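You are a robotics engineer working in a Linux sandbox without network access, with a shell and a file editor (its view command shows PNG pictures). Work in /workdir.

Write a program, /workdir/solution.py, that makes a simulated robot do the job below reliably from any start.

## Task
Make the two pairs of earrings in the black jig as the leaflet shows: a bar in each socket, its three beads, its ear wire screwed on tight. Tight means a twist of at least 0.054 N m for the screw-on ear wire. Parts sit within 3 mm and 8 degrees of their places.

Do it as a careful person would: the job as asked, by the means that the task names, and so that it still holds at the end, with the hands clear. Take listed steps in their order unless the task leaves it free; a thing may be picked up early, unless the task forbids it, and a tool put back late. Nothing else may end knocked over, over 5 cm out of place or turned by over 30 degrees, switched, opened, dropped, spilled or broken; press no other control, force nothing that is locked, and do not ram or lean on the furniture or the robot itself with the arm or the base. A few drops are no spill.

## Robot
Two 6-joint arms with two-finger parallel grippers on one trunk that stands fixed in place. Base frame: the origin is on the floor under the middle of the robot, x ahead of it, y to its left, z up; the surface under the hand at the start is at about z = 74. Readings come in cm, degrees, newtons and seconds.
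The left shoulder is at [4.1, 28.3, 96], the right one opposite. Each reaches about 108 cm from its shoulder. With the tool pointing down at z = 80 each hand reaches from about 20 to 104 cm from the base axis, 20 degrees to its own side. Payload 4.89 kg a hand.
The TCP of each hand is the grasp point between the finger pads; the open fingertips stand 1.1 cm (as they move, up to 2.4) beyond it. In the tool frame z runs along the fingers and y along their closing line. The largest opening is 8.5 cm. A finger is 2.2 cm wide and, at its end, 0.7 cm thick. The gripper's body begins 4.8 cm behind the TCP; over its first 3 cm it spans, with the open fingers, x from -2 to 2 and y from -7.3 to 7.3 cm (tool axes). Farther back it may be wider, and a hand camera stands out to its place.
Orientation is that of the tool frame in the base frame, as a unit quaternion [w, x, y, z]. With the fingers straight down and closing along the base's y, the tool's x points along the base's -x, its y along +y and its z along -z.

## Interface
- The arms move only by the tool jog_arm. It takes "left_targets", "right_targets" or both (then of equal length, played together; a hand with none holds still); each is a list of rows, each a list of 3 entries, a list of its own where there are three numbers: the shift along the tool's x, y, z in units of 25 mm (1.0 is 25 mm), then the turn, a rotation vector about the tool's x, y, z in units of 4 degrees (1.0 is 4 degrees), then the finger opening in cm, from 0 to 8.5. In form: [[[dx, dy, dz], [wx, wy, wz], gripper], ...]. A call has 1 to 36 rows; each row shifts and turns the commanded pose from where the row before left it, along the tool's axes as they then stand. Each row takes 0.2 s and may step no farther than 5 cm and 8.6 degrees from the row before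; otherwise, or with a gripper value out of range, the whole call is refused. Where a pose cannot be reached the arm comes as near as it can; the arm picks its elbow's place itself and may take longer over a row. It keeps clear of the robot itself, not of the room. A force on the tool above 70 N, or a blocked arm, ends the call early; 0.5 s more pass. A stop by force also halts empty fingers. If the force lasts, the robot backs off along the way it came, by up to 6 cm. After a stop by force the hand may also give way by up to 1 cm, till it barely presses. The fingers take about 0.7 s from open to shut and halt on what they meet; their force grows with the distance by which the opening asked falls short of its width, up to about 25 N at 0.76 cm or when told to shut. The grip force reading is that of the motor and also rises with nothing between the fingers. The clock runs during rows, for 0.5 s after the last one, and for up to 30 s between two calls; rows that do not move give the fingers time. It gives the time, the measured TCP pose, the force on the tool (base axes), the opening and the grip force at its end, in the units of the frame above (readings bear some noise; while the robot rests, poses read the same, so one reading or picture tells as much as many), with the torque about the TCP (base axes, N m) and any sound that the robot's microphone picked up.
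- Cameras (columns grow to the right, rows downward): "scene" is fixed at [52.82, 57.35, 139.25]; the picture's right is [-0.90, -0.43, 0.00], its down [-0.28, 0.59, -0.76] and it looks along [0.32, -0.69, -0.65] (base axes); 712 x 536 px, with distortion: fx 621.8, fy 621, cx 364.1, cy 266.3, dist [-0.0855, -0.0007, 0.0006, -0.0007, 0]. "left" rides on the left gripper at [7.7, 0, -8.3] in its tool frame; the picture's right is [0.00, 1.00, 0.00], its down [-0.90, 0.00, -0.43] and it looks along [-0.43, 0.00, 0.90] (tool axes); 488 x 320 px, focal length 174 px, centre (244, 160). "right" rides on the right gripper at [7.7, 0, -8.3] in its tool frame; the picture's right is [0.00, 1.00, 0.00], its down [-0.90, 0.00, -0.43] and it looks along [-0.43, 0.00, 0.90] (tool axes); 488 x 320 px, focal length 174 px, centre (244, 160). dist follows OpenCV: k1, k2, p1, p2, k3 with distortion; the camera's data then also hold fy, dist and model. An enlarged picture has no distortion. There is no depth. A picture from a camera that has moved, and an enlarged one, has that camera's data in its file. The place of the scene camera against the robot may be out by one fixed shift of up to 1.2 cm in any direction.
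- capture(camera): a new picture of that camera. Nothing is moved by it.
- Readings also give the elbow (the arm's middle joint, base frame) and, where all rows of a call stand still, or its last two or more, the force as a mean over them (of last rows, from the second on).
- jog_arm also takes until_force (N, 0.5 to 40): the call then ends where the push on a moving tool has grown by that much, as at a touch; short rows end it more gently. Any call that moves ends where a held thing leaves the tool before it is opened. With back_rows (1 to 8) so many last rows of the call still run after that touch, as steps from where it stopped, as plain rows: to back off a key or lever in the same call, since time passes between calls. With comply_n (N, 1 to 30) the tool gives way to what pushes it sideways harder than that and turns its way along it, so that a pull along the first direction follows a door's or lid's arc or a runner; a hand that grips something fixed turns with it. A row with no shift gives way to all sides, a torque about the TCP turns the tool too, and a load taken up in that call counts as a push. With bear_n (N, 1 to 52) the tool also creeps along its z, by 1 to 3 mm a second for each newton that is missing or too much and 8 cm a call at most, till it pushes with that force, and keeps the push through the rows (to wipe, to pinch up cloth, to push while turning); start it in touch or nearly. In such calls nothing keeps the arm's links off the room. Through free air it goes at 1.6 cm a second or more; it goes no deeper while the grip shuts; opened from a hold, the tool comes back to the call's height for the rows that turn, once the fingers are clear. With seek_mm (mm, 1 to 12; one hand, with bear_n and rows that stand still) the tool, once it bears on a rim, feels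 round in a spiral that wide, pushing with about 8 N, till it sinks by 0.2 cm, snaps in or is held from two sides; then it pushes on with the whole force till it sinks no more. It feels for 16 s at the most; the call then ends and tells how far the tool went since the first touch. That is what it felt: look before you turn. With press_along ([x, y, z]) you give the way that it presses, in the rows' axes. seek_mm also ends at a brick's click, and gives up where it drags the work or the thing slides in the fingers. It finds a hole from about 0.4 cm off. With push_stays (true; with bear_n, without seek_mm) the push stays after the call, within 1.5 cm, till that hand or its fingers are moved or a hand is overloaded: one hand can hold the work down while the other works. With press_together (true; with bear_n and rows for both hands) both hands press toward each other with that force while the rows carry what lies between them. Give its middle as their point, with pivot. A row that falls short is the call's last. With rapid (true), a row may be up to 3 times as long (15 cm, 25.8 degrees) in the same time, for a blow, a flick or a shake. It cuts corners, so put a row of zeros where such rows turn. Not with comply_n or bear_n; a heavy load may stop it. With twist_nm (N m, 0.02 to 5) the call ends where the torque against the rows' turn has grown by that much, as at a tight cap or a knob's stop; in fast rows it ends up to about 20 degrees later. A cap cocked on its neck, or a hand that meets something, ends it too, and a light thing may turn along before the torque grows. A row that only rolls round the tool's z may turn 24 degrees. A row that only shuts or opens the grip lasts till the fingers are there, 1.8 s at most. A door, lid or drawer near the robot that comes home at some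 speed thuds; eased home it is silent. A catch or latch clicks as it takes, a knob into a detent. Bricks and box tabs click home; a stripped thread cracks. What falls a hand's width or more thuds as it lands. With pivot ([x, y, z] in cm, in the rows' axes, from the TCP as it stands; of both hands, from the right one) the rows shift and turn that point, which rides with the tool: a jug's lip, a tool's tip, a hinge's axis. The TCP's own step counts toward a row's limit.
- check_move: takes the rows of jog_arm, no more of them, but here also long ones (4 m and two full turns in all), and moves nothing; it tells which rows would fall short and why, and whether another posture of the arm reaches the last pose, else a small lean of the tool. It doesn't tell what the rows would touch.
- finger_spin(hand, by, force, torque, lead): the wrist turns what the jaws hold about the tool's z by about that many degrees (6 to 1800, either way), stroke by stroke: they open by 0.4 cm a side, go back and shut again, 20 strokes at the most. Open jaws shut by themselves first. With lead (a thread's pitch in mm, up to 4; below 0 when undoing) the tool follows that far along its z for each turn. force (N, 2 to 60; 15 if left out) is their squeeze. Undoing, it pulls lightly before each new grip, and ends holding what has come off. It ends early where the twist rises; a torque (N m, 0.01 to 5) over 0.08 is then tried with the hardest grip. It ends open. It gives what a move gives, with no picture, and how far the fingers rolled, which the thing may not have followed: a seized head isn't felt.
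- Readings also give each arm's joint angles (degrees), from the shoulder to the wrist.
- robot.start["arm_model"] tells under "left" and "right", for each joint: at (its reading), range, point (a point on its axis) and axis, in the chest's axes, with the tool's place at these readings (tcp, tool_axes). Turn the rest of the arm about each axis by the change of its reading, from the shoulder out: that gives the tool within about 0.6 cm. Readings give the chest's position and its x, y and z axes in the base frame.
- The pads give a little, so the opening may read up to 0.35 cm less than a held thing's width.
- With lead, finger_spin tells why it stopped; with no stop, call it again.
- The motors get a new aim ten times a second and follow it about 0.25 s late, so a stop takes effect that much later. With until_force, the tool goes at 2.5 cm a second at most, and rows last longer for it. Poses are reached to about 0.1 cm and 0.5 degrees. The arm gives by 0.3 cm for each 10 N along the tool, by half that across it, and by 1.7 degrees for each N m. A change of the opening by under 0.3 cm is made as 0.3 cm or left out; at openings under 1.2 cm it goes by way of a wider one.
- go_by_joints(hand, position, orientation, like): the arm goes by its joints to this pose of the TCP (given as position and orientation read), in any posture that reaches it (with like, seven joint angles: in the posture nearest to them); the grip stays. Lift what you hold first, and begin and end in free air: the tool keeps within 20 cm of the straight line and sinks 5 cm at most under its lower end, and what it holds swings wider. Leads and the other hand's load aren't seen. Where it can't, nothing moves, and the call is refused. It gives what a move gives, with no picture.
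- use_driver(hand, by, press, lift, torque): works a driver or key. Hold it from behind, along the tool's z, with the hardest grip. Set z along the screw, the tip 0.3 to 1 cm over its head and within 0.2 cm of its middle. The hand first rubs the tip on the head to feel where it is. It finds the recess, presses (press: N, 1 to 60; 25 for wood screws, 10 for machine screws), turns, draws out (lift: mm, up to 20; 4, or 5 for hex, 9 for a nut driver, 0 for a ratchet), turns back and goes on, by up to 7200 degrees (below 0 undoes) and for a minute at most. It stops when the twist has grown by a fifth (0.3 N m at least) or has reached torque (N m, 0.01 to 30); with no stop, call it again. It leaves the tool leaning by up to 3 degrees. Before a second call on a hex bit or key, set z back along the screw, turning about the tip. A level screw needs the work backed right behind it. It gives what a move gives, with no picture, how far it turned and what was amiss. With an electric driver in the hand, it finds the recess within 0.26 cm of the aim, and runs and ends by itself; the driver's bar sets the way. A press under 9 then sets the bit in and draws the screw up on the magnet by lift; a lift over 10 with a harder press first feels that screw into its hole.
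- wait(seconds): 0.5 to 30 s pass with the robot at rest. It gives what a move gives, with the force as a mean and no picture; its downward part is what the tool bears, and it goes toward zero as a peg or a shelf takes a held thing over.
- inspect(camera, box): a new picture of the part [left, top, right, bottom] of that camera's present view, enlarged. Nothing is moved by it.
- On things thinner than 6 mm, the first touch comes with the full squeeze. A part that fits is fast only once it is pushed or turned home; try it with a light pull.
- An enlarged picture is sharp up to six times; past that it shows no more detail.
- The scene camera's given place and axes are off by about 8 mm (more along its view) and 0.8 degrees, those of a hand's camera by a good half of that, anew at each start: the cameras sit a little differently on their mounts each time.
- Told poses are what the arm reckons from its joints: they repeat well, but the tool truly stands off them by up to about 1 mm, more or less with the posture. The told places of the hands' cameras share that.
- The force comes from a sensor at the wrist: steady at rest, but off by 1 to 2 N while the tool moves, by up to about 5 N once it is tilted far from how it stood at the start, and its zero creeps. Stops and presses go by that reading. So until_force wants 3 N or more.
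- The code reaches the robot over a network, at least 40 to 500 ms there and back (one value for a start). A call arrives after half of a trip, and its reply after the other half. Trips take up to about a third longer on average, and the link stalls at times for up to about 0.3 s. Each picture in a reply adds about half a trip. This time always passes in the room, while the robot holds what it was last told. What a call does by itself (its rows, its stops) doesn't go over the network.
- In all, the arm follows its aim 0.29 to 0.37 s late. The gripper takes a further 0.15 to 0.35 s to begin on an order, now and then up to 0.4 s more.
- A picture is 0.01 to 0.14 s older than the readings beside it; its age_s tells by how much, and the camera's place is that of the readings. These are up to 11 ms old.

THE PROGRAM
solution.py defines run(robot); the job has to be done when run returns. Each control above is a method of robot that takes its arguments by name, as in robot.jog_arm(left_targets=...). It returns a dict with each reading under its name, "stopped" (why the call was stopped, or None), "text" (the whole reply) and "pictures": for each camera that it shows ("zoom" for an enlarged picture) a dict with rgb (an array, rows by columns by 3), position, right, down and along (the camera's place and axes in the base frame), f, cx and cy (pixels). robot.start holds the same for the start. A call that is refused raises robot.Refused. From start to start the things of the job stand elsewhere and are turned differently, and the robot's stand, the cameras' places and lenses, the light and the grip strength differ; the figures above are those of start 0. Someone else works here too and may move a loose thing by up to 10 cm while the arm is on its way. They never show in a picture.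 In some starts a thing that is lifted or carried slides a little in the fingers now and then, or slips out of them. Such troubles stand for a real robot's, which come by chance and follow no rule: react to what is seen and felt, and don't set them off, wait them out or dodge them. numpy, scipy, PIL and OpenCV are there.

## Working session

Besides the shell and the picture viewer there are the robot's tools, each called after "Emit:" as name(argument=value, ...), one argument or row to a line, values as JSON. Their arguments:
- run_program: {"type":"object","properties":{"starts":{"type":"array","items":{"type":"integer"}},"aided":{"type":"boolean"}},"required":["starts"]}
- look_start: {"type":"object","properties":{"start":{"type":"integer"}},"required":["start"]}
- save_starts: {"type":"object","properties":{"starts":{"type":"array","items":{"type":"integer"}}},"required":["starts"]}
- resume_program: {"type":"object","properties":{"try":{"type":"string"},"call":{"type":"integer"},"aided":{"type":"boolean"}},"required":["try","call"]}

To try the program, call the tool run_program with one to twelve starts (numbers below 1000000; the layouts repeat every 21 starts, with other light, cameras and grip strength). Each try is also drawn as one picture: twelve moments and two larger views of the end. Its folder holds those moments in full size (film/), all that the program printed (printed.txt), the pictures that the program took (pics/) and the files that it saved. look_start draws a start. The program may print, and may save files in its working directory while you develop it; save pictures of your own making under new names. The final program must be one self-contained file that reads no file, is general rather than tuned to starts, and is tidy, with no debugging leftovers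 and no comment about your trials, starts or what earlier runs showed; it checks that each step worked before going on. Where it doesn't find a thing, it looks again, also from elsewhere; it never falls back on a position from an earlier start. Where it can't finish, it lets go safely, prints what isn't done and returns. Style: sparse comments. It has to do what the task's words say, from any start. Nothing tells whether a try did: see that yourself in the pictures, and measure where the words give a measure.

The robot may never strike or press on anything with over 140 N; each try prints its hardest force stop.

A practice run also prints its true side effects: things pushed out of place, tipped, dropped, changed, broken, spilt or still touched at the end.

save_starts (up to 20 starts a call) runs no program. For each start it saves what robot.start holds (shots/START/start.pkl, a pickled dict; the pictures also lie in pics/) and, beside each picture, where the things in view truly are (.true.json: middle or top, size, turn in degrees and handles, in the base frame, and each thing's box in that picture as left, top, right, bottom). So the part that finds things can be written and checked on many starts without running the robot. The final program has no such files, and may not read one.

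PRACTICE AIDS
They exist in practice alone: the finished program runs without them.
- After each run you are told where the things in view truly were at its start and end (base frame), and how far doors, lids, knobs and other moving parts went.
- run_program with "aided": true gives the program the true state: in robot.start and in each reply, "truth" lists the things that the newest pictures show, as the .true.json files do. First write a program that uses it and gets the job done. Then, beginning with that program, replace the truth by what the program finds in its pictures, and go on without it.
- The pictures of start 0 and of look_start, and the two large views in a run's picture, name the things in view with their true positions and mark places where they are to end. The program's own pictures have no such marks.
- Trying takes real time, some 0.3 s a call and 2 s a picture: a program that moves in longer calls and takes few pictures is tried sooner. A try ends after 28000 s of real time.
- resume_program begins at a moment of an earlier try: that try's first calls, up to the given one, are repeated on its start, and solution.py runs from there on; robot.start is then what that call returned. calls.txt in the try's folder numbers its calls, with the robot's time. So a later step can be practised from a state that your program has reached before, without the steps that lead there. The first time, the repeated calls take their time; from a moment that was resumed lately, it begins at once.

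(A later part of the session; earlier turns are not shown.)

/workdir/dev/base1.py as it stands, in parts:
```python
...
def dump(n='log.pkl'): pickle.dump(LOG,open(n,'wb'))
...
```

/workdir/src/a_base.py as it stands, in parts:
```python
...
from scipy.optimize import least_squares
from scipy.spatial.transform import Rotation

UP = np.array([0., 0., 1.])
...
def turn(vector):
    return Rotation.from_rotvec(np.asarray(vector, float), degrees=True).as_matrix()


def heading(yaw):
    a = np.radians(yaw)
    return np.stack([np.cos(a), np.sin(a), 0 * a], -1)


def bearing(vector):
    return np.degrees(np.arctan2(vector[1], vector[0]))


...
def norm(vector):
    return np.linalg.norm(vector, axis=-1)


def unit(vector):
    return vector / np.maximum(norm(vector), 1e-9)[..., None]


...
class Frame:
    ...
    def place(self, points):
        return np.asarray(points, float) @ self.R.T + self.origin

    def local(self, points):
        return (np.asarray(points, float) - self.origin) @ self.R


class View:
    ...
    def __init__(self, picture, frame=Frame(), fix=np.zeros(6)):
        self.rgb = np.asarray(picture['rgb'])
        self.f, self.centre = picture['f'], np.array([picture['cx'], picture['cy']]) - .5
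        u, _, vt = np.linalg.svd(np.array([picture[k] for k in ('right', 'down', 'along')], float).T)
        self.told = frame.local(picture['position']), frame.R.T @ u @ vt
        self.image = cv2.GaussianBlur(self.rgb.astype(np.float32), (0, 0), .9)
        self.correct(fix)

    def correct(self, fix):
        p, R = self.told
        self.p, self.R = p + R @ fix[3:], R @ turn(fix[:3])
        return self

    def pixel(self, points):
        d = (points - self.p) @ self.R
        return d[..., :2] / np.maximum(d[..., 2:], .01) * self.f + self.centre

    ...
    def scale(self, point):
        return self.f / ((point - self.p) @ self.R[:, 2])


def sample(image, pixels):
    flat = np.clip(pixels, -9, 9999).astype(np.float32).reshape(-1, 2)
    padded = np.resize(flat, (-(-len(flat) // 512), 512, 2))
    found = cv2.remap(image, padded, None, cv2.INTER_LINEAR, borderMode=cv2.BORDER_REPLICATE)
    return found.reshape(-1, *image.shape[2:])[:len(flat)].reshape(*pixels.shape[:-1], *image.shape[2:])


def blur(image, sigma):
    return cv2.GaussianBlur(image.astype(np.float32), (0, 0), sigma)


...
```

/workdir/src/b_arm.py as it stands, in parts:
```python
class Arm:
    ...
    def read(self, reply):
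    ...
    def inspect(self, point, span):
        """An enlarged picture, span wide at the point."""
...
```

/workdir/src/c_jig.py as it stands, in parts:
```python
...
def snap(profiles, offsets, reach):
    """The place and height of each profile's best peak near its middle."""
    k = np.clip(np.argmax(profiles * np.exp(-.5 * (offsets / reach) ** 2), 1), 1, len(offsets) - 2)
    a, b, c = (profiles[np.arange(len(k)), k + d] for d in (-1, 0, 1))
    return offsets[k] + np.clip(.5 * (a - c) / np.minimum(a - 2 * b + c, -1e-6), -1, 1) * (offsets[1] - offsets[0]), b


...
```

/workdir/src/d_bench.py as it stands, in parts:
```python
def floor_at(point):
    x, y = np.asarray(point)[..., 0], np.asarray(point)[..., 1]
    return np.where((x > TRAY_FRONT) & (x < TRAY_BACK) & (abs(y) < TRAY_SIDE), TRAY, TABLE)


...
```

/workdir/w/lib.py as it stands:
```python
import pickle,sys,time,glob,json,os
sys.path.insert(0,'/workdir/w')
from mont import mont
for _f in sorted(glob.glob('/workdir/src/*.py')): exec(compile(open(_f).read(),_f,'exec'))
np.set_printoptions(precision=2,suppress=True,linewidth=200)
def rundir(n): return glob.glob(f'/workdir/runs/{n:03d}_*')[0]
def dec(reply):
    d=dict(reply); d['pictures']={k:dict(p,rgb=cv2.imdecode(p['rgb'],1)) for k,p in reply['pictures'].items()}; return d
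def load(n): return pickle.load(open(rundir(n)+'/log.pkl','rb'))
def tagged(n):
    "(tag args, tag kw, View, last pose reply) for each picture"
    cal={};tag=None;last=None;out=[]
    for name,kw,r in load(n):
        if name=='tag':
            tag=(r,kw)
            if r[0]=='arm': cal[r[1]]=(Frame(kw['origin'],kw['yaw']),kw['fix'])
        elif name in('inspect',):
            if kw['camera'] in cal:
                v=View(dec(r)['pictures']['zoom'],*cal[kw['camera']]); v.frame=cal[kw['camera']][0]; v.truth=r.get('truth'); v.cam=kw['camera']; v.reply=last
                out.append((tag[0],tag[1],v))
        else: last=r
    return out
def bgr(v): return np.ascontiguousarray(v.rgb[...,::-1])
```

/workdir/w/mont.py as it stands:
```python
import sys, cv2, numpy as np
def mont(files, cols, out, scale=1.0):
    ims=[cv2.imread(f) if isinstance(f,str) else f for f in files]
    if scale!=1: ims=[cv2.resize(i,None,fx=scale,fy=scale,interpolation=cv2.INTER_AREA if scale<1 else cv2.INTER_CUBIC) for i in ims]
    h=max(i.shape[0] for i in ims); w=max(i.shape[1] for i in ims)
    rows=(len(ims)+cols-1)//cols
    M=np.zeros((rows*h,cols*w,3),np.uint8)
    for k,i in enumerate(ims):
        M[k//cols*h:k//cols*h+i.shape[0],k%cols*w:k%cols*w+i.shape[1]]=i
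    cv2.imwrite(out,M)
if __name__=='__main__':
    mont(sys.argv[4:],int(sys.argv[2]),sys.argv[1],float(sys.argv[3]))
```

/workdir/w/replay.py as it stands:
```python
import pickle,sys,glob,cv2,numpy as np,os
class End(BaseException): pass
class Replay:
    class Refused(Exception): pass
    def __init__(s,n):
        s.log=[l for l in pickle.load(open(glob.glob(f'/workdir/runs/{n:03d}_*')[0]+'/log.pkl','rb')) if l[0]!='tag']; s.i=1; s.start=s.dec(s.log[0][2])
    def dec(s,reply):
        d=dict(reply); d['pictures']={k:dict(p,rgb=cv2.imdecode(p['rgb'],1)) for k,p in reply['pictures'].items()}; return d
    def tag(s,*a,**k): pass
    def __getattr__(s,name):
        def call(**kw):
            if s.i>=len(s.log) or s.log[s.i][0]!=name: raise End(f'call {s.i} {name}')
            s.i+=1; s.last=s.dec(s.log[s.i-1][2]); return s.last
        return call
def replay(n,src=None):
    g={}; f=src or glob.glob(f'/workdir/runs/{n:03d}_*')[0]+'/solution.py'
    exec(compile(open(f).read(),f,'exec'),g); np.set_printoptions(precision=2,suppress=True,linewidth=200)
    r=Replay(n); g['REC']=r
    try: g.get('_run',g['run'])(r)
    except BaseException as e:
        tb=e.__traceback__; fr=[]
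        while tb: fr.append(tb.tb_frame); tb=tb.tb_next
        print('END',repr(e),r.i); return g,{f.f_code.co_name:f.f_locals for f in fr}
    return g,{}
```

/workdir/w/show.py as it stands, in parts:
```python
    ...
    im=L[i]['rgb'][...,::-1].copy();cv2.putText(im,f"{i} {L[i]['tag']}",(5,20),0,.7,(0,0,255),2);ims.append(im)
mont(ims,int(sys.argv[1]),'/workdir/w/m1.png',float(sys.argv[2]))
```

Emit:
run_program(
  starts=[11,12,13],
  aided=true,
)

```text
start 11: the program ran to its end; ended at 232 s after 155 calls; force stops 0; side effects: none; picture: runs/025_start11/film.png
truly, at the start (base frame, cm): earring bar middle [89.7, 8.3, 77.6], turned -90.0 degrees; chunky pink bicone middle [62.5, 2.7, 74.7], turned -108.0 degrees; silver rondelle middle [68.5, -14.7, 75.2], turned -177.0 degrees; chunky pink bicone middle [84.9, 9.7, 75.6], turned 168.0 degrees; earring bar middle [89.7, 12.9, 77.6], turned -90.0 degrees; chunky pink bicone middle [77.9, -15.1, 75.6], turned -56.0 degrees; silver rondelle middle [69.9, -20.8, 75.2], turned 89.0 degrees; chunky pink bicone middle [69.9, 10.8, 75.6], turned -165.0 degrees; earring bar middle [89.7, -18.7, 77.6], turned -90.0 degrees; chunky purple bicone middle [70.3, -4.4, 75.6], turned 28.0 degrees; silver rondelle middle [71.6, -23.7, 75.2], turned 59.0 degrees; chunky teal bicone middle [65.3, -7.9, 74.8], turned 152.0 degrees; earring bar middle [89.7, -23.3, 77.6], turned -90.0 degrees; chunky purple bicone middle [72.1, -34.2, 74.8], turned -59.0 degrees; silver rondelle middle [71.0, 2.3, 75.2], turned 13.0 degrees; chunky teal bicone middle [83.7, -30.1, 75.6], turned 141.0 degrees
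truly, at the end (base frame, cm): earring bar middle [89.7, 8.3, 77.6], turned -90.0 degrees; chunky pink bicone middle [62.5, 2.7, 74.7], turned -108.0 degrees; silver rondelle middle [68.5, -14.7, 75.2], turned -177.0 degrees; chunky pink bicone middle [84.9, 9.7, 75.6], turned 168.0 degrees; earring bar middle [89.7, 12.9, 77.6], turned -90.0 degrees; chunky pink bicone middle [77.9, -15.1, 75.6], turned -56.0 degrees; silver rondelle middle [69.9, -20.8, 75.2], turned 89.0 degrees; chunky pink bicone middle [69.9, 10.8, 75.6], turned -165.0 degrees; earring bar middle [89.7, -18.7, 77.6], turned -90.0 degrees; chunky purple bicone middle [70.3, -4.4, 75.6], turned 28.0 degrees; silver rondelle middle [71.6, -23.7, 75.2], turned 59.0 degrees; chunky teal bicone middle [65.3, -7.9, 74.8], turned 152.0 degrees; earring bar middle [89.7, -23.3, 77.6], turned -90.0 degrees; chunky purple bicone middle [72.1, -34.2, 74.8], turned -59.0 degrees; silver rondelle middle [71.0, 2.3, 75.2], turned 13.0 degrees; chunky teal bicone middle [83.7, -30.1, 75.6], turned 141.0 degrees
jig 0.2366086 [84.25 -5.5  76.46] 0
left first [-0.62  0.07  0.82] -0.01 1.0
left 7 [84.18 -5.27 76.56] 0.13 [-0.03  0.51  0.06  0.17 -0.13  0.8 ] 0.97 None 30.2
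right first [ 0.08  0.33 -0.01] 0.55 1.0
right 7 [84.24 -5.16 76.46] 0.09 [ 0.12 -0.01  0.37  0.01 -0.   -0.08] 0.97 None 57.8
pu96 pu94 te93 pi93 pi92 pi90 te88 pi86 si81 si77 si76 si73 si73 si68 si67 si62 si60 si56 si45 si36
231.0
calls 156 real 242 cpu 9

start 12: the program ran to its end; ended at 292 s after 141 calls; force stops 0; side effects: none; picture: runs/025_start12/film.png
truly, at the start (base frame, cm): earring bar middle [61.7, 4.7, 77.6], turned 0.0 degrees; chunky pink bicone middle [69.7, -12.9, 75.6], turned 65.0 degrees; silver rondelle middle [63.4, -14.0, 75.2], turned -1.0 degrees; chunky pink bicone middle [85.1, -8.1, 75.6], turned 102.0 degrees; earring bar middle [57.1, 4.7, 77.6], turned 0.0 degrees; chunky pink bicone middle [62.7, -9.5, 75.6], turned 71.0 degrees; silver rondelle middle [53.8, -13.2, 75.2], turned 148.0 degrees; chunky pink bicone middle [46.4, -0.7, 74.8], turned -94.0 degrees; earring bar middle [88.7, 4.7, 77.6], turned 0.0 degrees; chunky purple bicone middle [90.1, -17.1, 75.6], turned 81.0 degrees; silver rondelle middle [63.0, -6.1, 75.2], turned -115.0 degrees; chunky teal bicone middle [94.9, -19.7, 74.8], turned 64.0 degrees; earring bar middle [93.3, 4.7, 77.6], turned 0.0 degrees; chunky purple bicone middle [107.0, -9.3, 74.8], turned -60.0 degrees; silver rondelle middle [86.0, -15.7, 75.2], turned -142.0 degrees; chunky teal bicone middle [98.5, -11.6, 75.6], turned -57.0 degrees
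truly, at the end (base frame, cm): earring bar middle [61.7, 4.7, 77.6], turned 0.0 degrees; chunky pink bicone middle [69.7, -12.9, 75.6], turned 65.0 degrees; silver rondelle middle [63.4, -14.0, 75.2], turned -1.0 degrees; chunky pink bicone middle [85.1, -8.1, 75.6], turned 102.0 degrees; earring bar middle [57.1, 4.7, 77.6], turned 0.0 degrees; chunky pink bicone middle [62.7, -9.5, 75.6], turned 71.0 degrees; silver rondelle middle [53.8, -13.2, 75.2], turned 148.0 degrees; chunky pink bicone middle [46.4, -0.7, 74.8], turned -94.0 degrees; earring bar middle [88.7, 4.7, 77.6], turned 0.0 degrees; chunky purple bicone middle [90.1, -17.1, 75.6], turned 81.0 degrees; silver rondelle middle [63.0, -6.1, 75.2], turned -115.0 degrees; chunky teal bicone middle [94.9, -19.7, 74.8], turned 64.0 degrees; earring bar middle [93.3, 4.7, 77.6], turned 0.0 degrees; chunky purple bicone middle [107.0, -9.3, 74.8], turned -60.0 degrees; chunky teal bicone middle [98.5, -11.6, 75.6], turned -57.0 degrees; screw-on ear wire middle [46.1, 6.1, 74.5], turned -47.0 degrees
jig 0.23066978 [76.25  0.25 76.46] 90
left first [-0.66  0.75 -0.18] 0.15 1.0
left 7 [75.28 -0.89 76.51] 90.11 [-0.27 -0.11 -0.1  -0.44  0.05 -0.21] 1.0 None 35.8
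right first [-1.29  0.79 -0.03] -0.18 1.0
right 7 [75.14 -0.75 76.53] 90.46 [ 0.7   0.67 -0.37  0.18  0.28 -0.17] 0.99 None 68.3
pu96 pi93 pu93 pi88 pi87 pi84 te84 si77 si77 si76 te75 si70 si69 si68 si65 si54
291.3
calls 142 real 282 cpu 9

start 13: the program ran to its end; ended at 195 s after 149 calls; force stops 0; side effects: none; picture: runs/025_start13/film.png
truly, at the start (base frame, cm): earring bar middle [89.7, 13.3, 77.6], turned -90.0 degrees; chunky pink bicone middle [70.3, 2.9, 75.6], turned 139.0 degrees; silver rondelle middle [65.4, -13.4, 74.4], turned 165.0 degrees; chunky pink bicone middle [93.8, 28.5, 74.8], turned 163.0 degrees; earring bar middle [89.7, 17.9, 77.6], turned -90.0 degrees; chunky pink bicone middle [69.8, 17.9, 75.6], turned 144.0 degrees; silver rondelle middle [72.2, -10.6, 75.2], turned 58.0 degrees; chunky pink bicone middle [73.4, 21.1, 75.6], turned 37.0 degrees; earring bar middle [89.7, -13.7, 77.6], turned -90.0 degrees; chunky purple bicone middle [70.4, -17.1, 75.6], turned -151.0 degrees; silver rondelle middle [84.4, -17.5, 75.2], turned 67.0 degrees; chunky teal bicone middle [62.7, 14.3, 74.7], turned -161.0 degrees; earring bar middle [89.7, -18.3, 77.6], turned -90.0 degrees; chunky purple bicone middle [71.4, -22.8, 75.6], turned -91.0 degrees; silver rondelle middle [81.5, -15.3, 75.2], turned 25.0 degrees; chunky teal bicone middle [89.1, -34.1, 74.8], turned 15.0 degrees
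truly, at the end (base frame, cm): earring bar middle [89.7, 13.3, 77.6], turned -90.0 degrees; chunky pink bicone middle [70.3, 2.9, 75.6], turned 139.0 degrees; silver rondelle middle [65.4, -13.4, 74.4], turned 165.0 degrees; chunky pink bicone middle [93.8, 28.5, 74.8], turned 163.0 degrees; earring bar middle [89.7, 17.9, 77.6], turned -90.0 degrees; chunky pink bicone middle [69.8, 17.9, 75.6], turned 144.0 degrees; silver rondelle middle [72.2, -10.6, 75.2], turned 58.0 degrees; chunky pink bicone middle [73.4, 21.1, 75.6], turned 37.0 degrees; earring bar middle [89.7, -13.7, 77.6], turned -90.0 degrees; chunky purple bicone middle [70.4, -17.1, 75.6], turned -151.0 degrees; silver rondelle middle [84.4, -17.5, 75.2], turned 67.0 degrees; chunky teal bicone middle [62.7, 14.3, 74.7], turned -161.0 degrees; earring bar middle [89.7, -18.3, 77.6], turned -90.0 degrees; chunky purple bicone middle [71.4, -22.8, 75.6], turned -91.0 degrees; silver rondelle middle [81.5, -15.3, 75.2], turned 25.0 degrees; chunky teal bicone middle [89.1, -34.1, 74.8], turned 15.0 degrees
jig 0.24089761 [84.5   1.5  76.46] 0
left first [-0.42 -1.88  1.09] -0.49 1.0
left 7 [84.29 -0.19 76.57] 0.02 [ 0.69  0.35 -0.47  0.19 -0.19  0.93] 0.98 None 27.9
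right first [-0.92 -1.74  0.61] 0.17 1.0
right 7 [84.23 -0.24 76.45] -0.56 [ 0.24 -0.34  0.69 -0.26  0.28  0.8 ] 0.94 None 52.6
pu95 pu94 te93 pi93 pi93 pi93 te92 pi86 si82 si78 si77 si74 si74 si72 si71 si60 si59 si58 si32
195.1
calls 150 real 211 cpu 9
```

```bash
cd /workdir; sed -i "s|^def rundir.*|def rundir(n): return glob.glob(f'/workdir/runs/{n:03d}_*' if isinstance(n,int) else f'/workdir/runs/{n[0]:03d}_start{n[1]}')[0]|" w/lib.py
python3 - <<'E'
s=open('/workdir/w/replay.py').read()
s=s.replace("glob.glob(f'/workdir/runs/{n:03d}_*')[0]","rundir(n)").replace("class End","def rundir(n): return glob.glob(f'/workdir/runs/{n:03d}_*' if isinstance(n,int) else f'/workdir/runs/{n[0]:03d}_start{n[1]}')[0]\nclass End")
open('/workdir/w/replay.py','w').write(s)
E
cat > /tmp/t.py <<'E'
import sys; sys.path.insert(0,'/workdir/w')
from lib import *
ims=[]
for n in ((25,11),(25,12),(25,13)):
  for t,k,v in tagged(n):
    if t[0]=='close' and k['thing'] is None and k['look'][3]==3:
        c=bgr(v).copy()
        cv2.putText(c,f"{n[1]} {k['spot'][0][:2].round(0)} {k['spot'][1]:.2f} {v.scale(k['spot'][0]):.0f}",(2,22),0,.7,(0,0,255),2); ims.append(c)
mont(ims,5,'/workdir/w/m1.png',.7)
E
python3 /tmp/t.py
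```

```text
(no output)
```

View /workdir/w/m1.png

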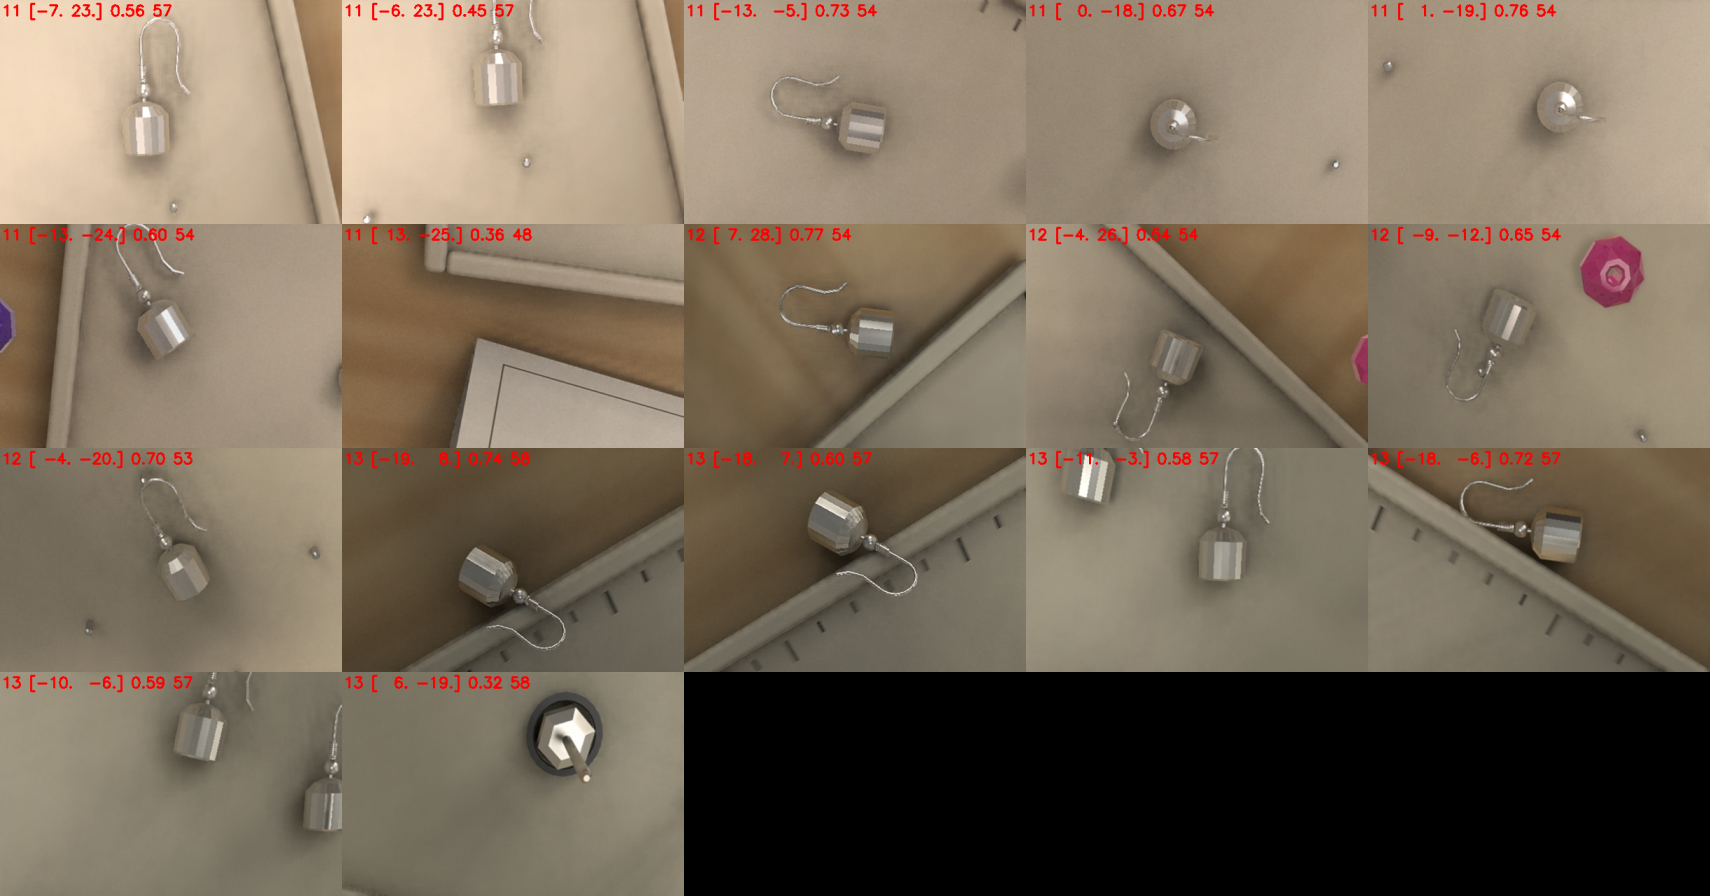

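```bash
cd /workdir; sed -i 's/^from scipy.spatial.transform/from scipy.spatial import ConvexHull\nfrom scipy.spatial.transform/' src/a_base.py
cat > src/f_shapes.py <<'E'


def ring(radius, z, sides, phase=0):
    return radius * heading(phase + np.arange(sides) * 360 / sides) + z * UP


class Shape:
    """A part's edges: a convex body, whose creases and outline show, and lines that show from a side or from all."""

    def __init__(self, body, lines, crease=12):
        self.body = np.vstack(body)
        hull, edges = ConvexHull(self.body), []
        for i, beside in enumerate(hull.neighbors):
            for j in beside[beside > i]:
                normals = hull.equations[[i, j], :3]
                angle = np.degrees(np.arccos(min(normals[0] @ normals[1], 1)))
                if angle > 1:
                    ends = self.body[np.intersect1d(hull.simplices[i], hull.simplices[j])]
                    edges.append((*ends, normals, angle > crease))
        for line, side in lines:
            edges += [(a, b, np.array([side, side], float), True) for a, b in zip(line, line[1:])]
        rows = []
        for a, b, normals, sharp in edges:
            count = max(round(norm(b - a) / .13), 1)
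            rows += [(a + (k + .5) / count * (b - a), (b - a) / count, normals, sharp) for k in range(count)]
        self.points, self.steps, self.normals, self.sharp = (np.array(column) for column in zip(*rows))

    def height(self, R):
        """How far its centre is above the floor that it rests on."""
        return -(self.body @ R[2]).min()

    def seen(self, view, centre, R):
        """The edges in view: their points, pixels, normals in the picture and lengths."""
        facing = self.normals @ (R.T @ (view.p - centre)) >= (self.normals * self.points[:, None]).sum(-1)
        shown = facing.any(1) & (self.sharp | ~facing.all(1))
        points = self.points[shown] @ R.T + centre
        pixels = view.pixel(points)
        steps = view.pixel(points + self.steps[shown] @ R.T) - pixels
        return points, pixels, unit(steps)[:, ::-1] * [-1, 1], norm(steps) / view.scale(centre)


def loop(radius, z, sides=16, phase=0):
    points = ring(radius, z, sides, phase)
    return np.vstack([points, points[:1]]), np.sign(z) * UP


def upright_line(*points):
    return np.array([(x, 0, z) for x, z in points]), np.zeros(3)


def make_bead(r0=.8, z0=.25, r1=.64, z1=.52, r2=.35, z2=.8, r3=.24):
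    return Shape([ring(r, s * z, 8, phase) for r, z, phase in ((r0, z0, 0), (r1, z1, 22.5), (r2, z2, 0)) for s in (1, -1)],
                 [loop(r3, s * z2, 8) for s in (1, -1)], crease=5)


def make_rondelle(r0=.6, z0=.25, r1=.25, z1=.4, r2=.17, z2=.33):
    return Shape([ring(r, s * z, 24) for r, z in ((r0, z0), (r1, z1)) for s in (1, -1)],
                 [loop(r2, s * z2) for s in (1, -1)], crease=16)


def make_wire(r0=.6, z0=-.45, z1=.45, r2=.3, z2=.77, zb=1.07, h0=1.25, h1=2.14, hr=.45, x3=.88, z3=1.45, x4=1.15, z4=.98):
    arc = [(hr - hr * np.cos(a), h1 + hr * np.sin(a)) for a in np.linspace(0, np.pi, 11)]
    return Shape([ring(r0, z0, 24), ring(r0, z1, 24), ring(r2, z2, 24)],
                 [upright_line((0, h0), *arc, (x3, z3), (x4, z4))], crease=16)


def make_bar(r0=.69, z0=-.55, z1=.25, r2=.2, z2=.55, top=5.05):
    return Shape([ring(r0, z0, 6), ring(r0, z1, 6), ring(r2, z2, 6)], [upright_line((0, z2), (0, top))])
E
cat > src/g_fit.py <<'E'


def edge_field(view, point, width):
    """Each pixel's edge direction as a doubled angle, evened out in strength and spread over width."""
    image = np.log(view.image + 25)
    gx, gy = (cv2.Sobel(image, -1, *axis, scale=1 / 8) for axis in ((1, 0), (0, 1)))
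    xx, yy, xy = ((a * b).sum(-1) for a, b in ((gx, gx), (gy, gy), (gx, gy)))
    field = np.dstack([xx - yy, 2 * xy]) / (.6 * blur(xx + yy, 2.5) + .4 * (xx + yy) + 1.5e-4)[..., None]
    field *= view.clear[..., None]
    return blur(field, max(width * view.scale(point), .6))


def edge_strength(field, pixels, normals):
    along = sample(field, pixels)
    return along[..., 0] * (normals[:, 0] ** 2 - normals[:, 1] ** 2) + along[..., 1] * 2 * normals[:, 0] * normals[:, 1]


def scan(shape, view, field, centre, R, shifts):
    """The mean edge strength at the best of the shifted places, and that place."""
    _, pixels, normals, lengths = shape.seen(view, centre, R)
    moves = view.pixel(centre + shifts) - view.pixel(centre)
    scores = edge_strength(field, pixels + moves[:, None], normals) @ lengths / lengths.sum()
    return scores.max(), centre + shifts[scores.argmax()]


def settle(shape, views, fields, centres, R, floor, stiffness):
    """Draws the shape onto the edges, with one turn for all views and a place for each."""
    centres = np.array(centres)
    for reach in (.1, .08, .06, .045, .035, .03):
        if floor is not None:
            centres[:, 2] = floor + shape.height(R)
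        rows, pulls = [np.diag(np.r_[np.full(3, stiffness), np.full(2 * len(views), .3)])], [np.zeros(3 + 2 * len(views))]
        for k, (view, field) in enumerate(zip(views, fields)):
            points, pixels, normals, lengths = shape.seen(view, centres[k], R)
            scale = view.scale(centres[k])
            offsets = np.linspace(-2, 2, 17) * reach
            off, strength = snap(edge_strength(field, pixels + scale * offsets[:, None, None] * normals, normals).T, offsets, reach)
            weight = np.sqrt(lengths * strength.clip(0, 1) ** 2 / (1 + (2 * off / reach) ** 2))
            push = np.c_[normals, -(normals * (pixels - view.centre)).sum(1) / view.f] @ view.R.T
            row = np.zeros((len(points), len(rows[0])))
            row[:, :3], row[:, 3 + 2 * k:5 + 2 * k] = np.cross(points - centres[k], push), push[:, :2]
            rows.append(row * weight[:, None])
            pulls.append(off * weight)
        step = np.linalg.lstsq(np.vstack(rows), np.concatenate(pulls), rcond=None)[0]
        R = turn(np.degrees(step[:3])) @ R
        centres[:, :2] += step[3:].reshape(-1, 2)
    score = np.mean([scan(shape, *args, R, np.zeros((1, 3)))[0] for args in zip(views, fields, centres)])
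    return score, centres, R


def spread(radius, count):
    steps = np.arange(-count, count + 1) / count * radius
    grid = np.array([(x, y, 0) for x in steps for y in steps])
    return grid[norm(grid) <= 1.05 * radius]


def fit_shape(shape, views, near, radius, turns, floor=None, stiffness=.15, tries=8):
    """Tries the shape in all the turns within radius of near, on the floor or else at near's height."""
    coarse, fine = ([edge_field(view, near, width) for view in views] for width in (.05, .015))
    wide, narrow = spread(radius, int(radius / .09) + 1), spread(.1, 2)
    found = []
    for R in turns:
        centre = near if floor is None else np.r_[near[:2], floor + shape.height(R)]
        found.append((*scan(shape, views[0], coarse[0], centre, R, wide), R))
    rescored = []
    for _, centre, R in sorted(found, key=lambda f: -f[0])[:8 * tries]:
        scores, centres = zip(*(scan(shape, view, field, centre, R, narrow) for view, field in zip(views, coarse)))
        rescored.append((np.mean(scores), centres, R))
    best = sorted(rescored, key=lambda f: -f[0])[:tries]
    return max((settle(shape, views, fine, centres, R, floor, stiffness) for _, centres, R in best), key=lambda f: f[0])


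def poses_of(tilts, yaws, spins):
    return [turn([0, 0, yaw]) @ turn([0, tilt, 0]) @ turn([0, 0, spin]) for tilt in tilts for yaw in yaws for spin in spins]
E
python3 - <<'E'
a=open('/workdir/src/a_base.py').read()
a=a.replace("        self.correct(fix)\n","        self.clear = np.ones(self.rgb.shape[:2], np.uint8)\n        self.correct(fix)\n",1)
open('/workdir/src/a_base.py','w').write(a)
E
cat >> w/lib.py <<'E'
def groups(runs):
    "close looks grouped per spot"
    out=[]
    for n in runs:
        key=None
        for t,k,v in tagged(n):
            if t[0]!='close': continue
            if 'spot' not in k:
                nm=k['thing']['name']; k['spot']=(v.frame.local(k['thing']['centre']),1,'silver' if 'rond' in nm else nm.split()[1])
            kk=tuple(k['spot'][0])
            if kk!=key: out.append(dict(run=n,spot=k['spot'],thing=k['thing'],views=[])); key=kk
            out[-1]['views'].append(v)
    return out
def draw(shape,v,c,R,size=2.4,out=280,text=''):
    u0=v.pixel(c+R@(shape.points.max(0)+shape.points.min(0))/2); k=out/(size*v.scale(c))
    M=np.array([[k,0,out/2-k*u0[0]],[0,k,out/2-k*u0[1]]]); im=cv2.warpAffine(bgr(v),M,(out,out),flags=cv2.INTER_CUBIC)
    for u in shape.seen(v,c,R)[1]: cv2.circle(im,tuple(np.round((M@np.r_[u,1])*16).astype(int).tolist()),14,(0,255,0),-1,cv2.LINE_AA,4)
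    cv2.putText(im,text,(2,14),0,.5,(0,0,255),1); return im
E
cat > /tmp/t.py <<'E'
import sys; sys.path.insert(0,'/workdir/w')
from lib import *
G=groups([24,(25,11),(25,12),(25,13)])
S=make_bead(); print(len(S.points))
turns=poses_of([0],[0],range(0,45,6))+poses_of([45,57,70,90],range(0,360,8),[0,22.5])
ims=[];res=[]
for g in G:
    if g['spot'][2] in('silver','bar'): continue
    t0=time.time();V=g['views'];p=g['spot'][0]
    sc,C,R=fit_shape(S,V,p,.4,turns,floor_at(p))
    t=g['thing']; a=R[:,2]*np.sign(R[2,2])
    print(g['run'],g['spot'][2],f"{sc:.2f} tilt {np.degrees(np.arccos(a[2])):.0f}/{t['tilt']} dir {bearing(a):.0f} yaw {(bearing(R[:,0])+V[0].frame.yaw-t['yaw'])%45:.0f}",(C[0]-V[0].frame.local(t['centre'])),(C[1]-C[0])[:2],round(time.time()-t0,1))
    res.append((sc,C,R,V))
    if t['tilt']>2 or len(ims)<4: ims+=[draw(S,v,c,R,2.2) for v,c in zip(V,C)]
pickle.dump([(r[:3]) for r in res],open('/tmp/beads.pkl','wb'))
mont(ims,6,'/workdir/w/m1.png')
E
python3 /tmp/t.py
```

```text
416
24 pink 0.69 tilt 2/0 dir -143 yaw 1 [-0.07  0.01 -0.14] [-0.    0.02] 0.3
24 pink 0.72 tilt 1/0 dir -164 yaw 0 [-0.04  0.03 -0.15] [0.01 0.04] 0.3
24 pink 0.75 tilt 54/55 dir 14 yaw 22 [-0.02  0.04  0.06] [-0.06 -0.04] 0.4
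(25, 11) pink 0.72 tilt 1/0 dir 172 yaw 1 [-0.01 -0.09  0.08] [-0.03  0.02] 0.3
(25, 11) pink 0.75 tilt 90/90 dir 162 yaw 1 [-0.07 -0.08  0.12] [-0.01  0.07] 0.4
(25, 11) teal 0.72 tilt 1/0 dir -176 yaw 0 [ 0.03 -0.01 -0.02] [-0.04  0.04] 0.3
(25, 11) teal 0.68 tilt 1/0 dir 161 yaw 45 [ 0.04  0.01 -0.01] [-0.01  0.01] 0.3
(25, 12) pink 0.78 tilt 1/0 dir -149 yaw 0 [0.05 0.02 0.05] [0.03 0.04] 0.3
(25, 12) pink 0.73 tilt 0/0 dir 154 yaw 1 [0.04 0.03 0.05] [0.04 0.03] 0.3
(25, 12) purple 0.70 tilt 4/5 dir 5 yaw 0 [0.09 0.05 0.07] [ 0.05 -0.  ] 0.4
(25, 12) teal 0.74 tilt 1/0 dir 147 yaw 1 [0.05 0.06 0.05] [0.07 0.01] 0.3
(25, 13) pink 0.69 tilt 1/0 dir 178 yaw 0 [ 0.1 -0.   0.1] [-0.04  0.01] 0.3
(25, 13) teal 0.72 tilt 54/125 dir 122 yaw 4 [0.1  0.02 0.21] [-0.08  0.01] 0.4
(25, 13) pink 0.75 tilt 0/0 dir 84 yaw 45 [0.07 0.02 0.09] [-0.06 -0.  ] 0.3
(25, 13) purple 0.72 tilt 1/0 dir -107 yaw 45 [ 0.05  0.01 -0.02] [-0.02 -0.07] 0.3
```

View /workdir/w/m1.png

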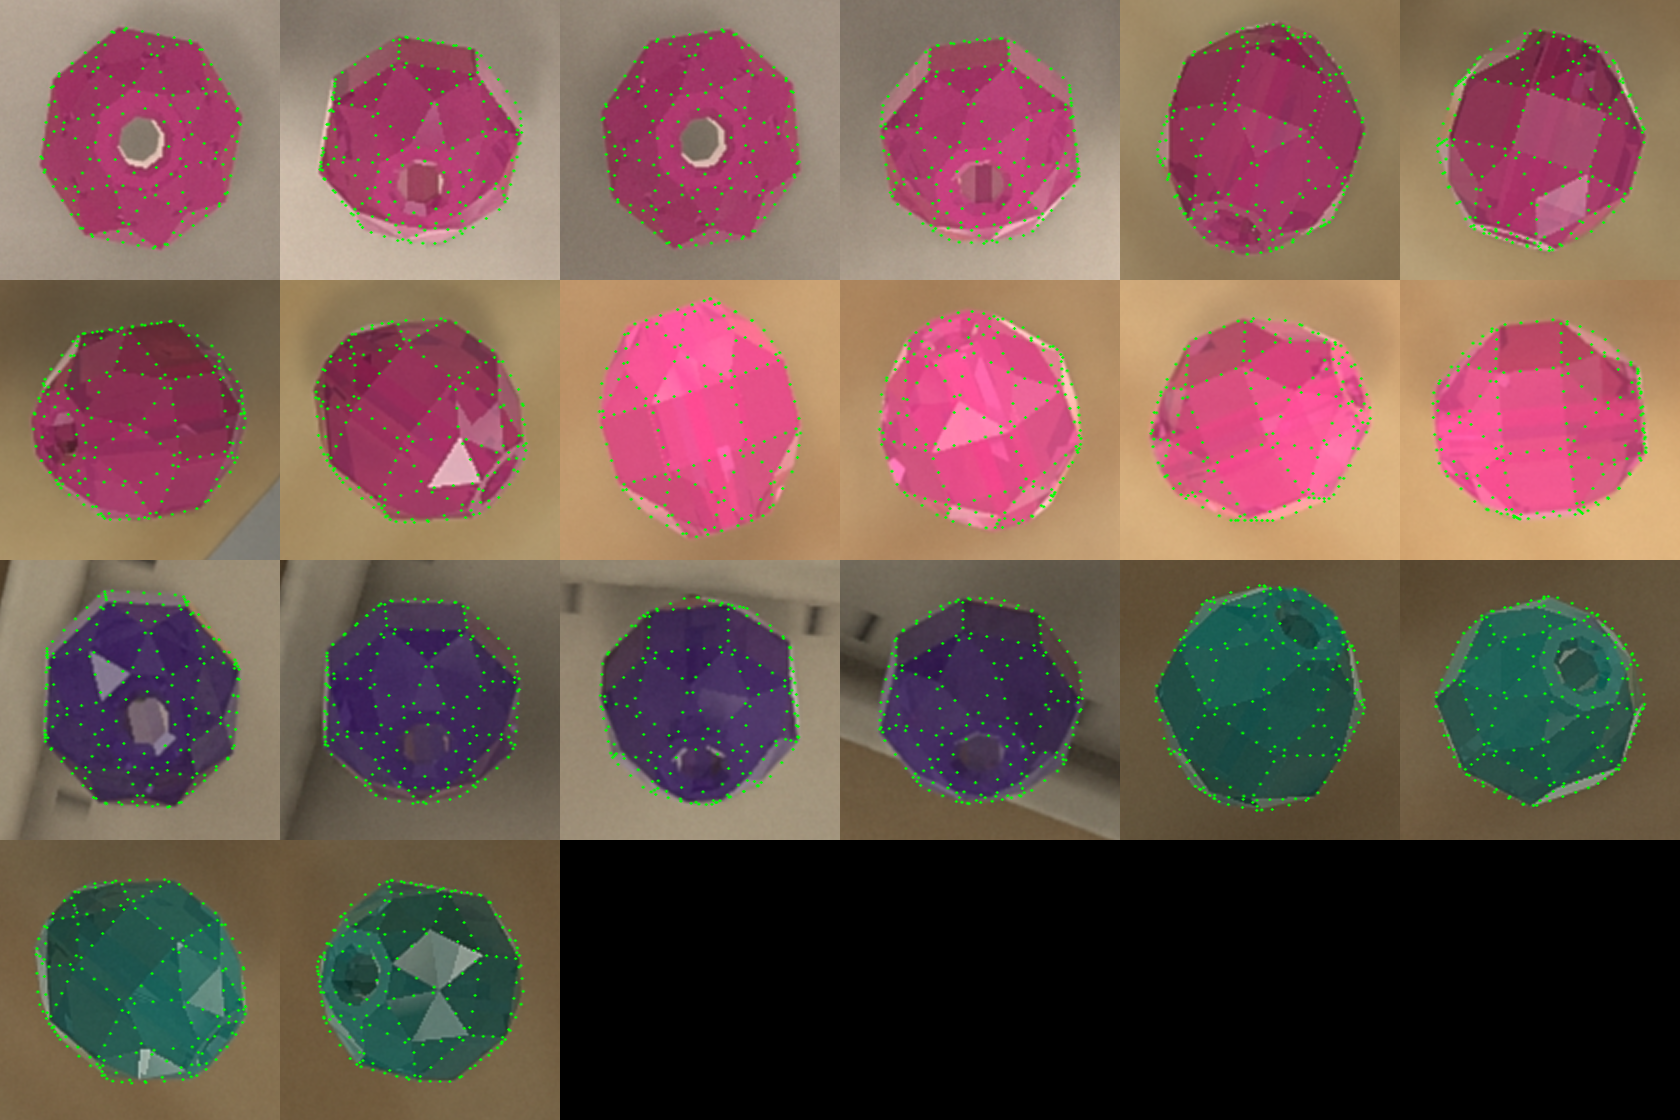

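```bash
cd /workdir; cat > w/shapeopt.py <<'E'
import sys,inspect; sys.path.insert(0,'/workdir/w')
from lib import *
G=groups([24,(25,11),(25,12),(25,13)])
def opt(make,data,steps=(.03,.015,.008),fixed=(),**init):
    P={k:v.default for k,v in inspect.signature(make).parameters.items()}; P.update(init)
    D=[[V,[edge_field(v,C[0],.015) for v in V],C,R,fl] for V,C,R,fl in data]
    def val(P,keep=False):
        S=make(**P);s=[]
        for d in D:
            sc,C,R=settle(S,*d,.15); s.append(sc)
            if keep: d[2],d[3]=C,R
        return np.mean(s)
    best=val(P,True);print('start',best)
    for st in steps:
        for k in P:
            if k in fixed: continue
            for sg in (1,-1):
                moved=False
                while True:
                    Q=dict(P);Q[k]+=sg*st;v=val(Q)
                    if v>best+1e-4: best,P,moved=v,Q,True
                    else: break
                if moved: break
        best=val(P,True)
    print(round(best,3),{k:round(v,3) for k,v in P.items()}); return make(**P),D
ims=[]
for kind in sys.argv[1:]:
    if kind=='bead':
        make=make_bead; turns=poses_of([0],[0],range(0,45,6))+poses_of([45,57,70,90],range(0,360,8),[0,22.5]); sel=[g for g in G if g['spot'][2] not in('silver','bar')][::2]; rad=.4;size=2.2
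    if kind=='rond':
        make=make_rondelle; turns=[np.eye(3)]; sel=[g for g in G if g['spot'][2]=='silver' and g['thing'] and 'rond' in g['thing']['name']]; rad=.8;size=2
    if kind=='wire':
        make=make_wire; turns=poses_of([0],range(0,360,10),[0])+poses_of([75,90,100],range(0,360,6),[90,-90]); sel=[g for g in G if g['spot'][2]=='silver' and not g['thing'] and g['spot'][1]>.5]; rad=1.3;size=4
    if kind=='bar':
        make=make_bar; turns=poses_of([0],range(0,60,10),[0]); sel=[g for g in G if g['spot'][2]=='bar']; rad=.4;size=4
    data=[]
    for g in sel:
        p=g['spot'][0];t0=time.time();sc,C,R=fit_shape(make(),g['views'],p,rad,turns,floor_at(p)); 
        print(g['run'],f"{sc:.2f} tilt {np.degrees(np.arccos(R[2,2])):.0f} hookz {R[2,0]:.2f} {C[0]} {time.time()-t0:.1f}s",end=' | ')
        data.append((g['views'],C,R,floor_at(p)))
    S,D=opt(make,data)
    for d in D[::max(len(D)//(5 if kind=='wire' else 2),1)][:5 if kind=='wire' else 2]: ims+=[draw(S,v,c,d[3],size) for v,c in zip(d[0],d[2])][:3]
mont(ims,6,'/workdir/w/m1.png')
E
python3 w/shapeopt.py bead rond wire bar
```

```text
24 0.69 tilt 2 hookz 0.03 [-13.53  24.56  -0.87] 0.3s | 24 0.75 tilt 54 hookz -0.75 [-22.8   -5.38  -1.66] 0.4s | (25, 11) 0.75 tilt 90 hookz -0.92 [-21.73   7.94  -1.74] 0.4s | (25, 11) 0.68 tilt 1 hookz 0.01 [ -0.54 -24.93  -0.87] 0.3s | (25, 12) 0.73 tilt 0 hookz 0.01 [-7.39 -9.88 -0.88] 0.3s | (25, 12) 0.74 tilt 1 hookz 0.00 [-10.99 -23.21  -0.88] 0.3s | (25, 13) 0.72 tilt 54 hookz -0.75 [-21.48  14.52  -1.66] 0.4s | (25, 13) 0.72 tilt 1 hookz 0.01 [-12.57 -22.68  -0.88] 0.3s | start 0.7195898916508918
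0.817 {'r0': 0.8, 'z0': 0.235, 'r1': 0.61, 'z1': 0.52, 'r2': 0.372, 'z2': 0.778, 'r3': 0.187}
24 0.77 tilt 5 hookz -0.05 [-10.96  17.79  -1.26] 0.1s | 24 0.72 tilt 3 hookz -0.03 [-7.68  9.15 -1.27] 0.1s | (25, 11) 0.73 tilt 3 hookz 0.03 [-13.16   7.53  -1.27] 0.1s | (25, 11) 0.75 tilt 4 hookz 0.06 [-15.69  -9.51  -1.27] 0.1s | (25, 11) 0.74 tilt 3 hookz 0.01 [-14.31 -15.64  -1.27] 0.1s | (25, 11) 0.73 tilt 3 hookz -0.01 [-12.64 -18.54  -1.27] 0.1s | (25, 11) 0.76 tilt 3 hookz -0.03 [-12.66 -18.54  -1.27] 0.1s | (25, 12) 0.69 tilt 3 hookz -0.02 [-12.24  21.47  -1.27] 0.1s | (25, 12) 0.71 tilt 4 hookz -0.01 [-5.22 12.22 -1.26] 0.1s | (25, 12) 0.75 tilt 4 hookz -0.03 [-13.12  11.88  -1.26] 0.1s | (25, 12) 0.69 tilt 3 hookz 0.01 [-14.99 -10.7   -1.27] 0.1s | (25, 13) 0.74 tilt 4 hookz -0.04 [-11.92 -10.49  -1.26] 0.1s | (25, 13) 0.83 tilt 2 hookz -0.00 [-18.67 -13.39  -2.07] 0.1s | (25, 13) 0.70 tilt 2 hookz -0.00 [ -2.54 -15.1   -1.27] 0.1s | (25, 13) 0.71 tilt 3 hookz -0.00 [  0.4  -17.29  -1.27] 0.1s | (25, 13) 0.69 tilt 3 hookz -0.05 [  0.36 -17.28  -1.27] 0.1s | start 0.7370441357478489
0.958 {'r0': 0.615, 'z0': 0.333, 'r1': 0.19, 'z1': 0.31, 'r2': 0.162, 'z2': 0.301}
(25, 11) 0.57 tilt 92 hookz 0.04 [-6.45 22.63 -1.07] 0.6s | (25, 11) 0.70 tilt 91 hookz -0.14 [-12.69  -4.47  -1.08] 0.6s | (25, 11) 0.61 tilt 1 hookz 0.01 [  0.47 -18.13  -1.22] 0.6s | (25, 11) 0.58 tilt 2 hookz 0.03 [  0.47 -18.13  -1.21] 0.7s | (25, 11) 0.68 tilt 90 hookz -0.15 [-12.82 -24.13  -1.08] 0.7s | (25, 12) 0.65 tilt 90 hookz -0.08 [ 7.47 28.08 -1.88] 0.6s | (25, 12) 0.63 tilt 89 hookz 0.13 [-4.22 25.3  -1.08] 0.6s | (25, 12) 0.63 tilt 90 hookz -0.04 [ -9.4  -11.8   -1.08] 0.7s | (25, 12) 0.58 tilt 89 hookz 0.22 [ -2.83 -19.81  -1.07] 0.7s | (25, 13) 0.58 tilt 67 hookz 0.16 [-18.52   7.56  -1.75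] 0.7s | (25, 13) 0.47 tilt 69 hookz 0.19 [-18.59   7.58  -1.76] 0.7s | (25, 13) 0.63 tilt 90 hookz -0.15 [-10.28  -2.35  -1.08] 0.7s | (25, 13) 0.66 tilt 94 hookz -0.05 [-18.32  -6.02  -1.85] 0.7s | (25, 13) 0.55 tilt 90 hookz -0.17 [-10.19  -6.2   -1.08] 0.7s | start 0.628515725395039
0.723 {'r0': 0.6, 'z0': -0.412, 'z1': 0.465, 'r2': 0.12, 'z2': 0.778, 'zb': 1.07, 'h0': 1.302, 'h1': 2.08, 'hr': 0.472, 'x3': 0.88, 'z3': 1.405, 'x4': 1.03, 'z4': 1.04}
(25, 11) 0.56 tilt 2 hookz -0.02 [ 5.56 18.09 -1.11] 0.1s | (25, 11) 0.62 tilt 2 hookz 0.03 [  5.47 -18.14  -1.11] 0.1s | (25, 12) 0.57 tilt 1 hookz -0.02 [ 5.52 18.1  -1.12] 0.1s | (25, 12) 0.60 tilt 1 hookz -0.02 [  5.45 -18.12  -1.11] 0.1s | (25, 13) 0.62 tilt 1 hookz 0.02 [ 5.53 18.04 -1.11] 0.1s | (25, 13) 0.60 tilt 2 hookz 0.03 [  5.7  -18.01  -1.11] 0.1s | start 0.5995104345254413
0.67 {'r0': 0.705, 'z0': -0.55, 'z1': 0.25, 'r2': 0.132, 'z2': 0.437, 'top': 4.72}
```

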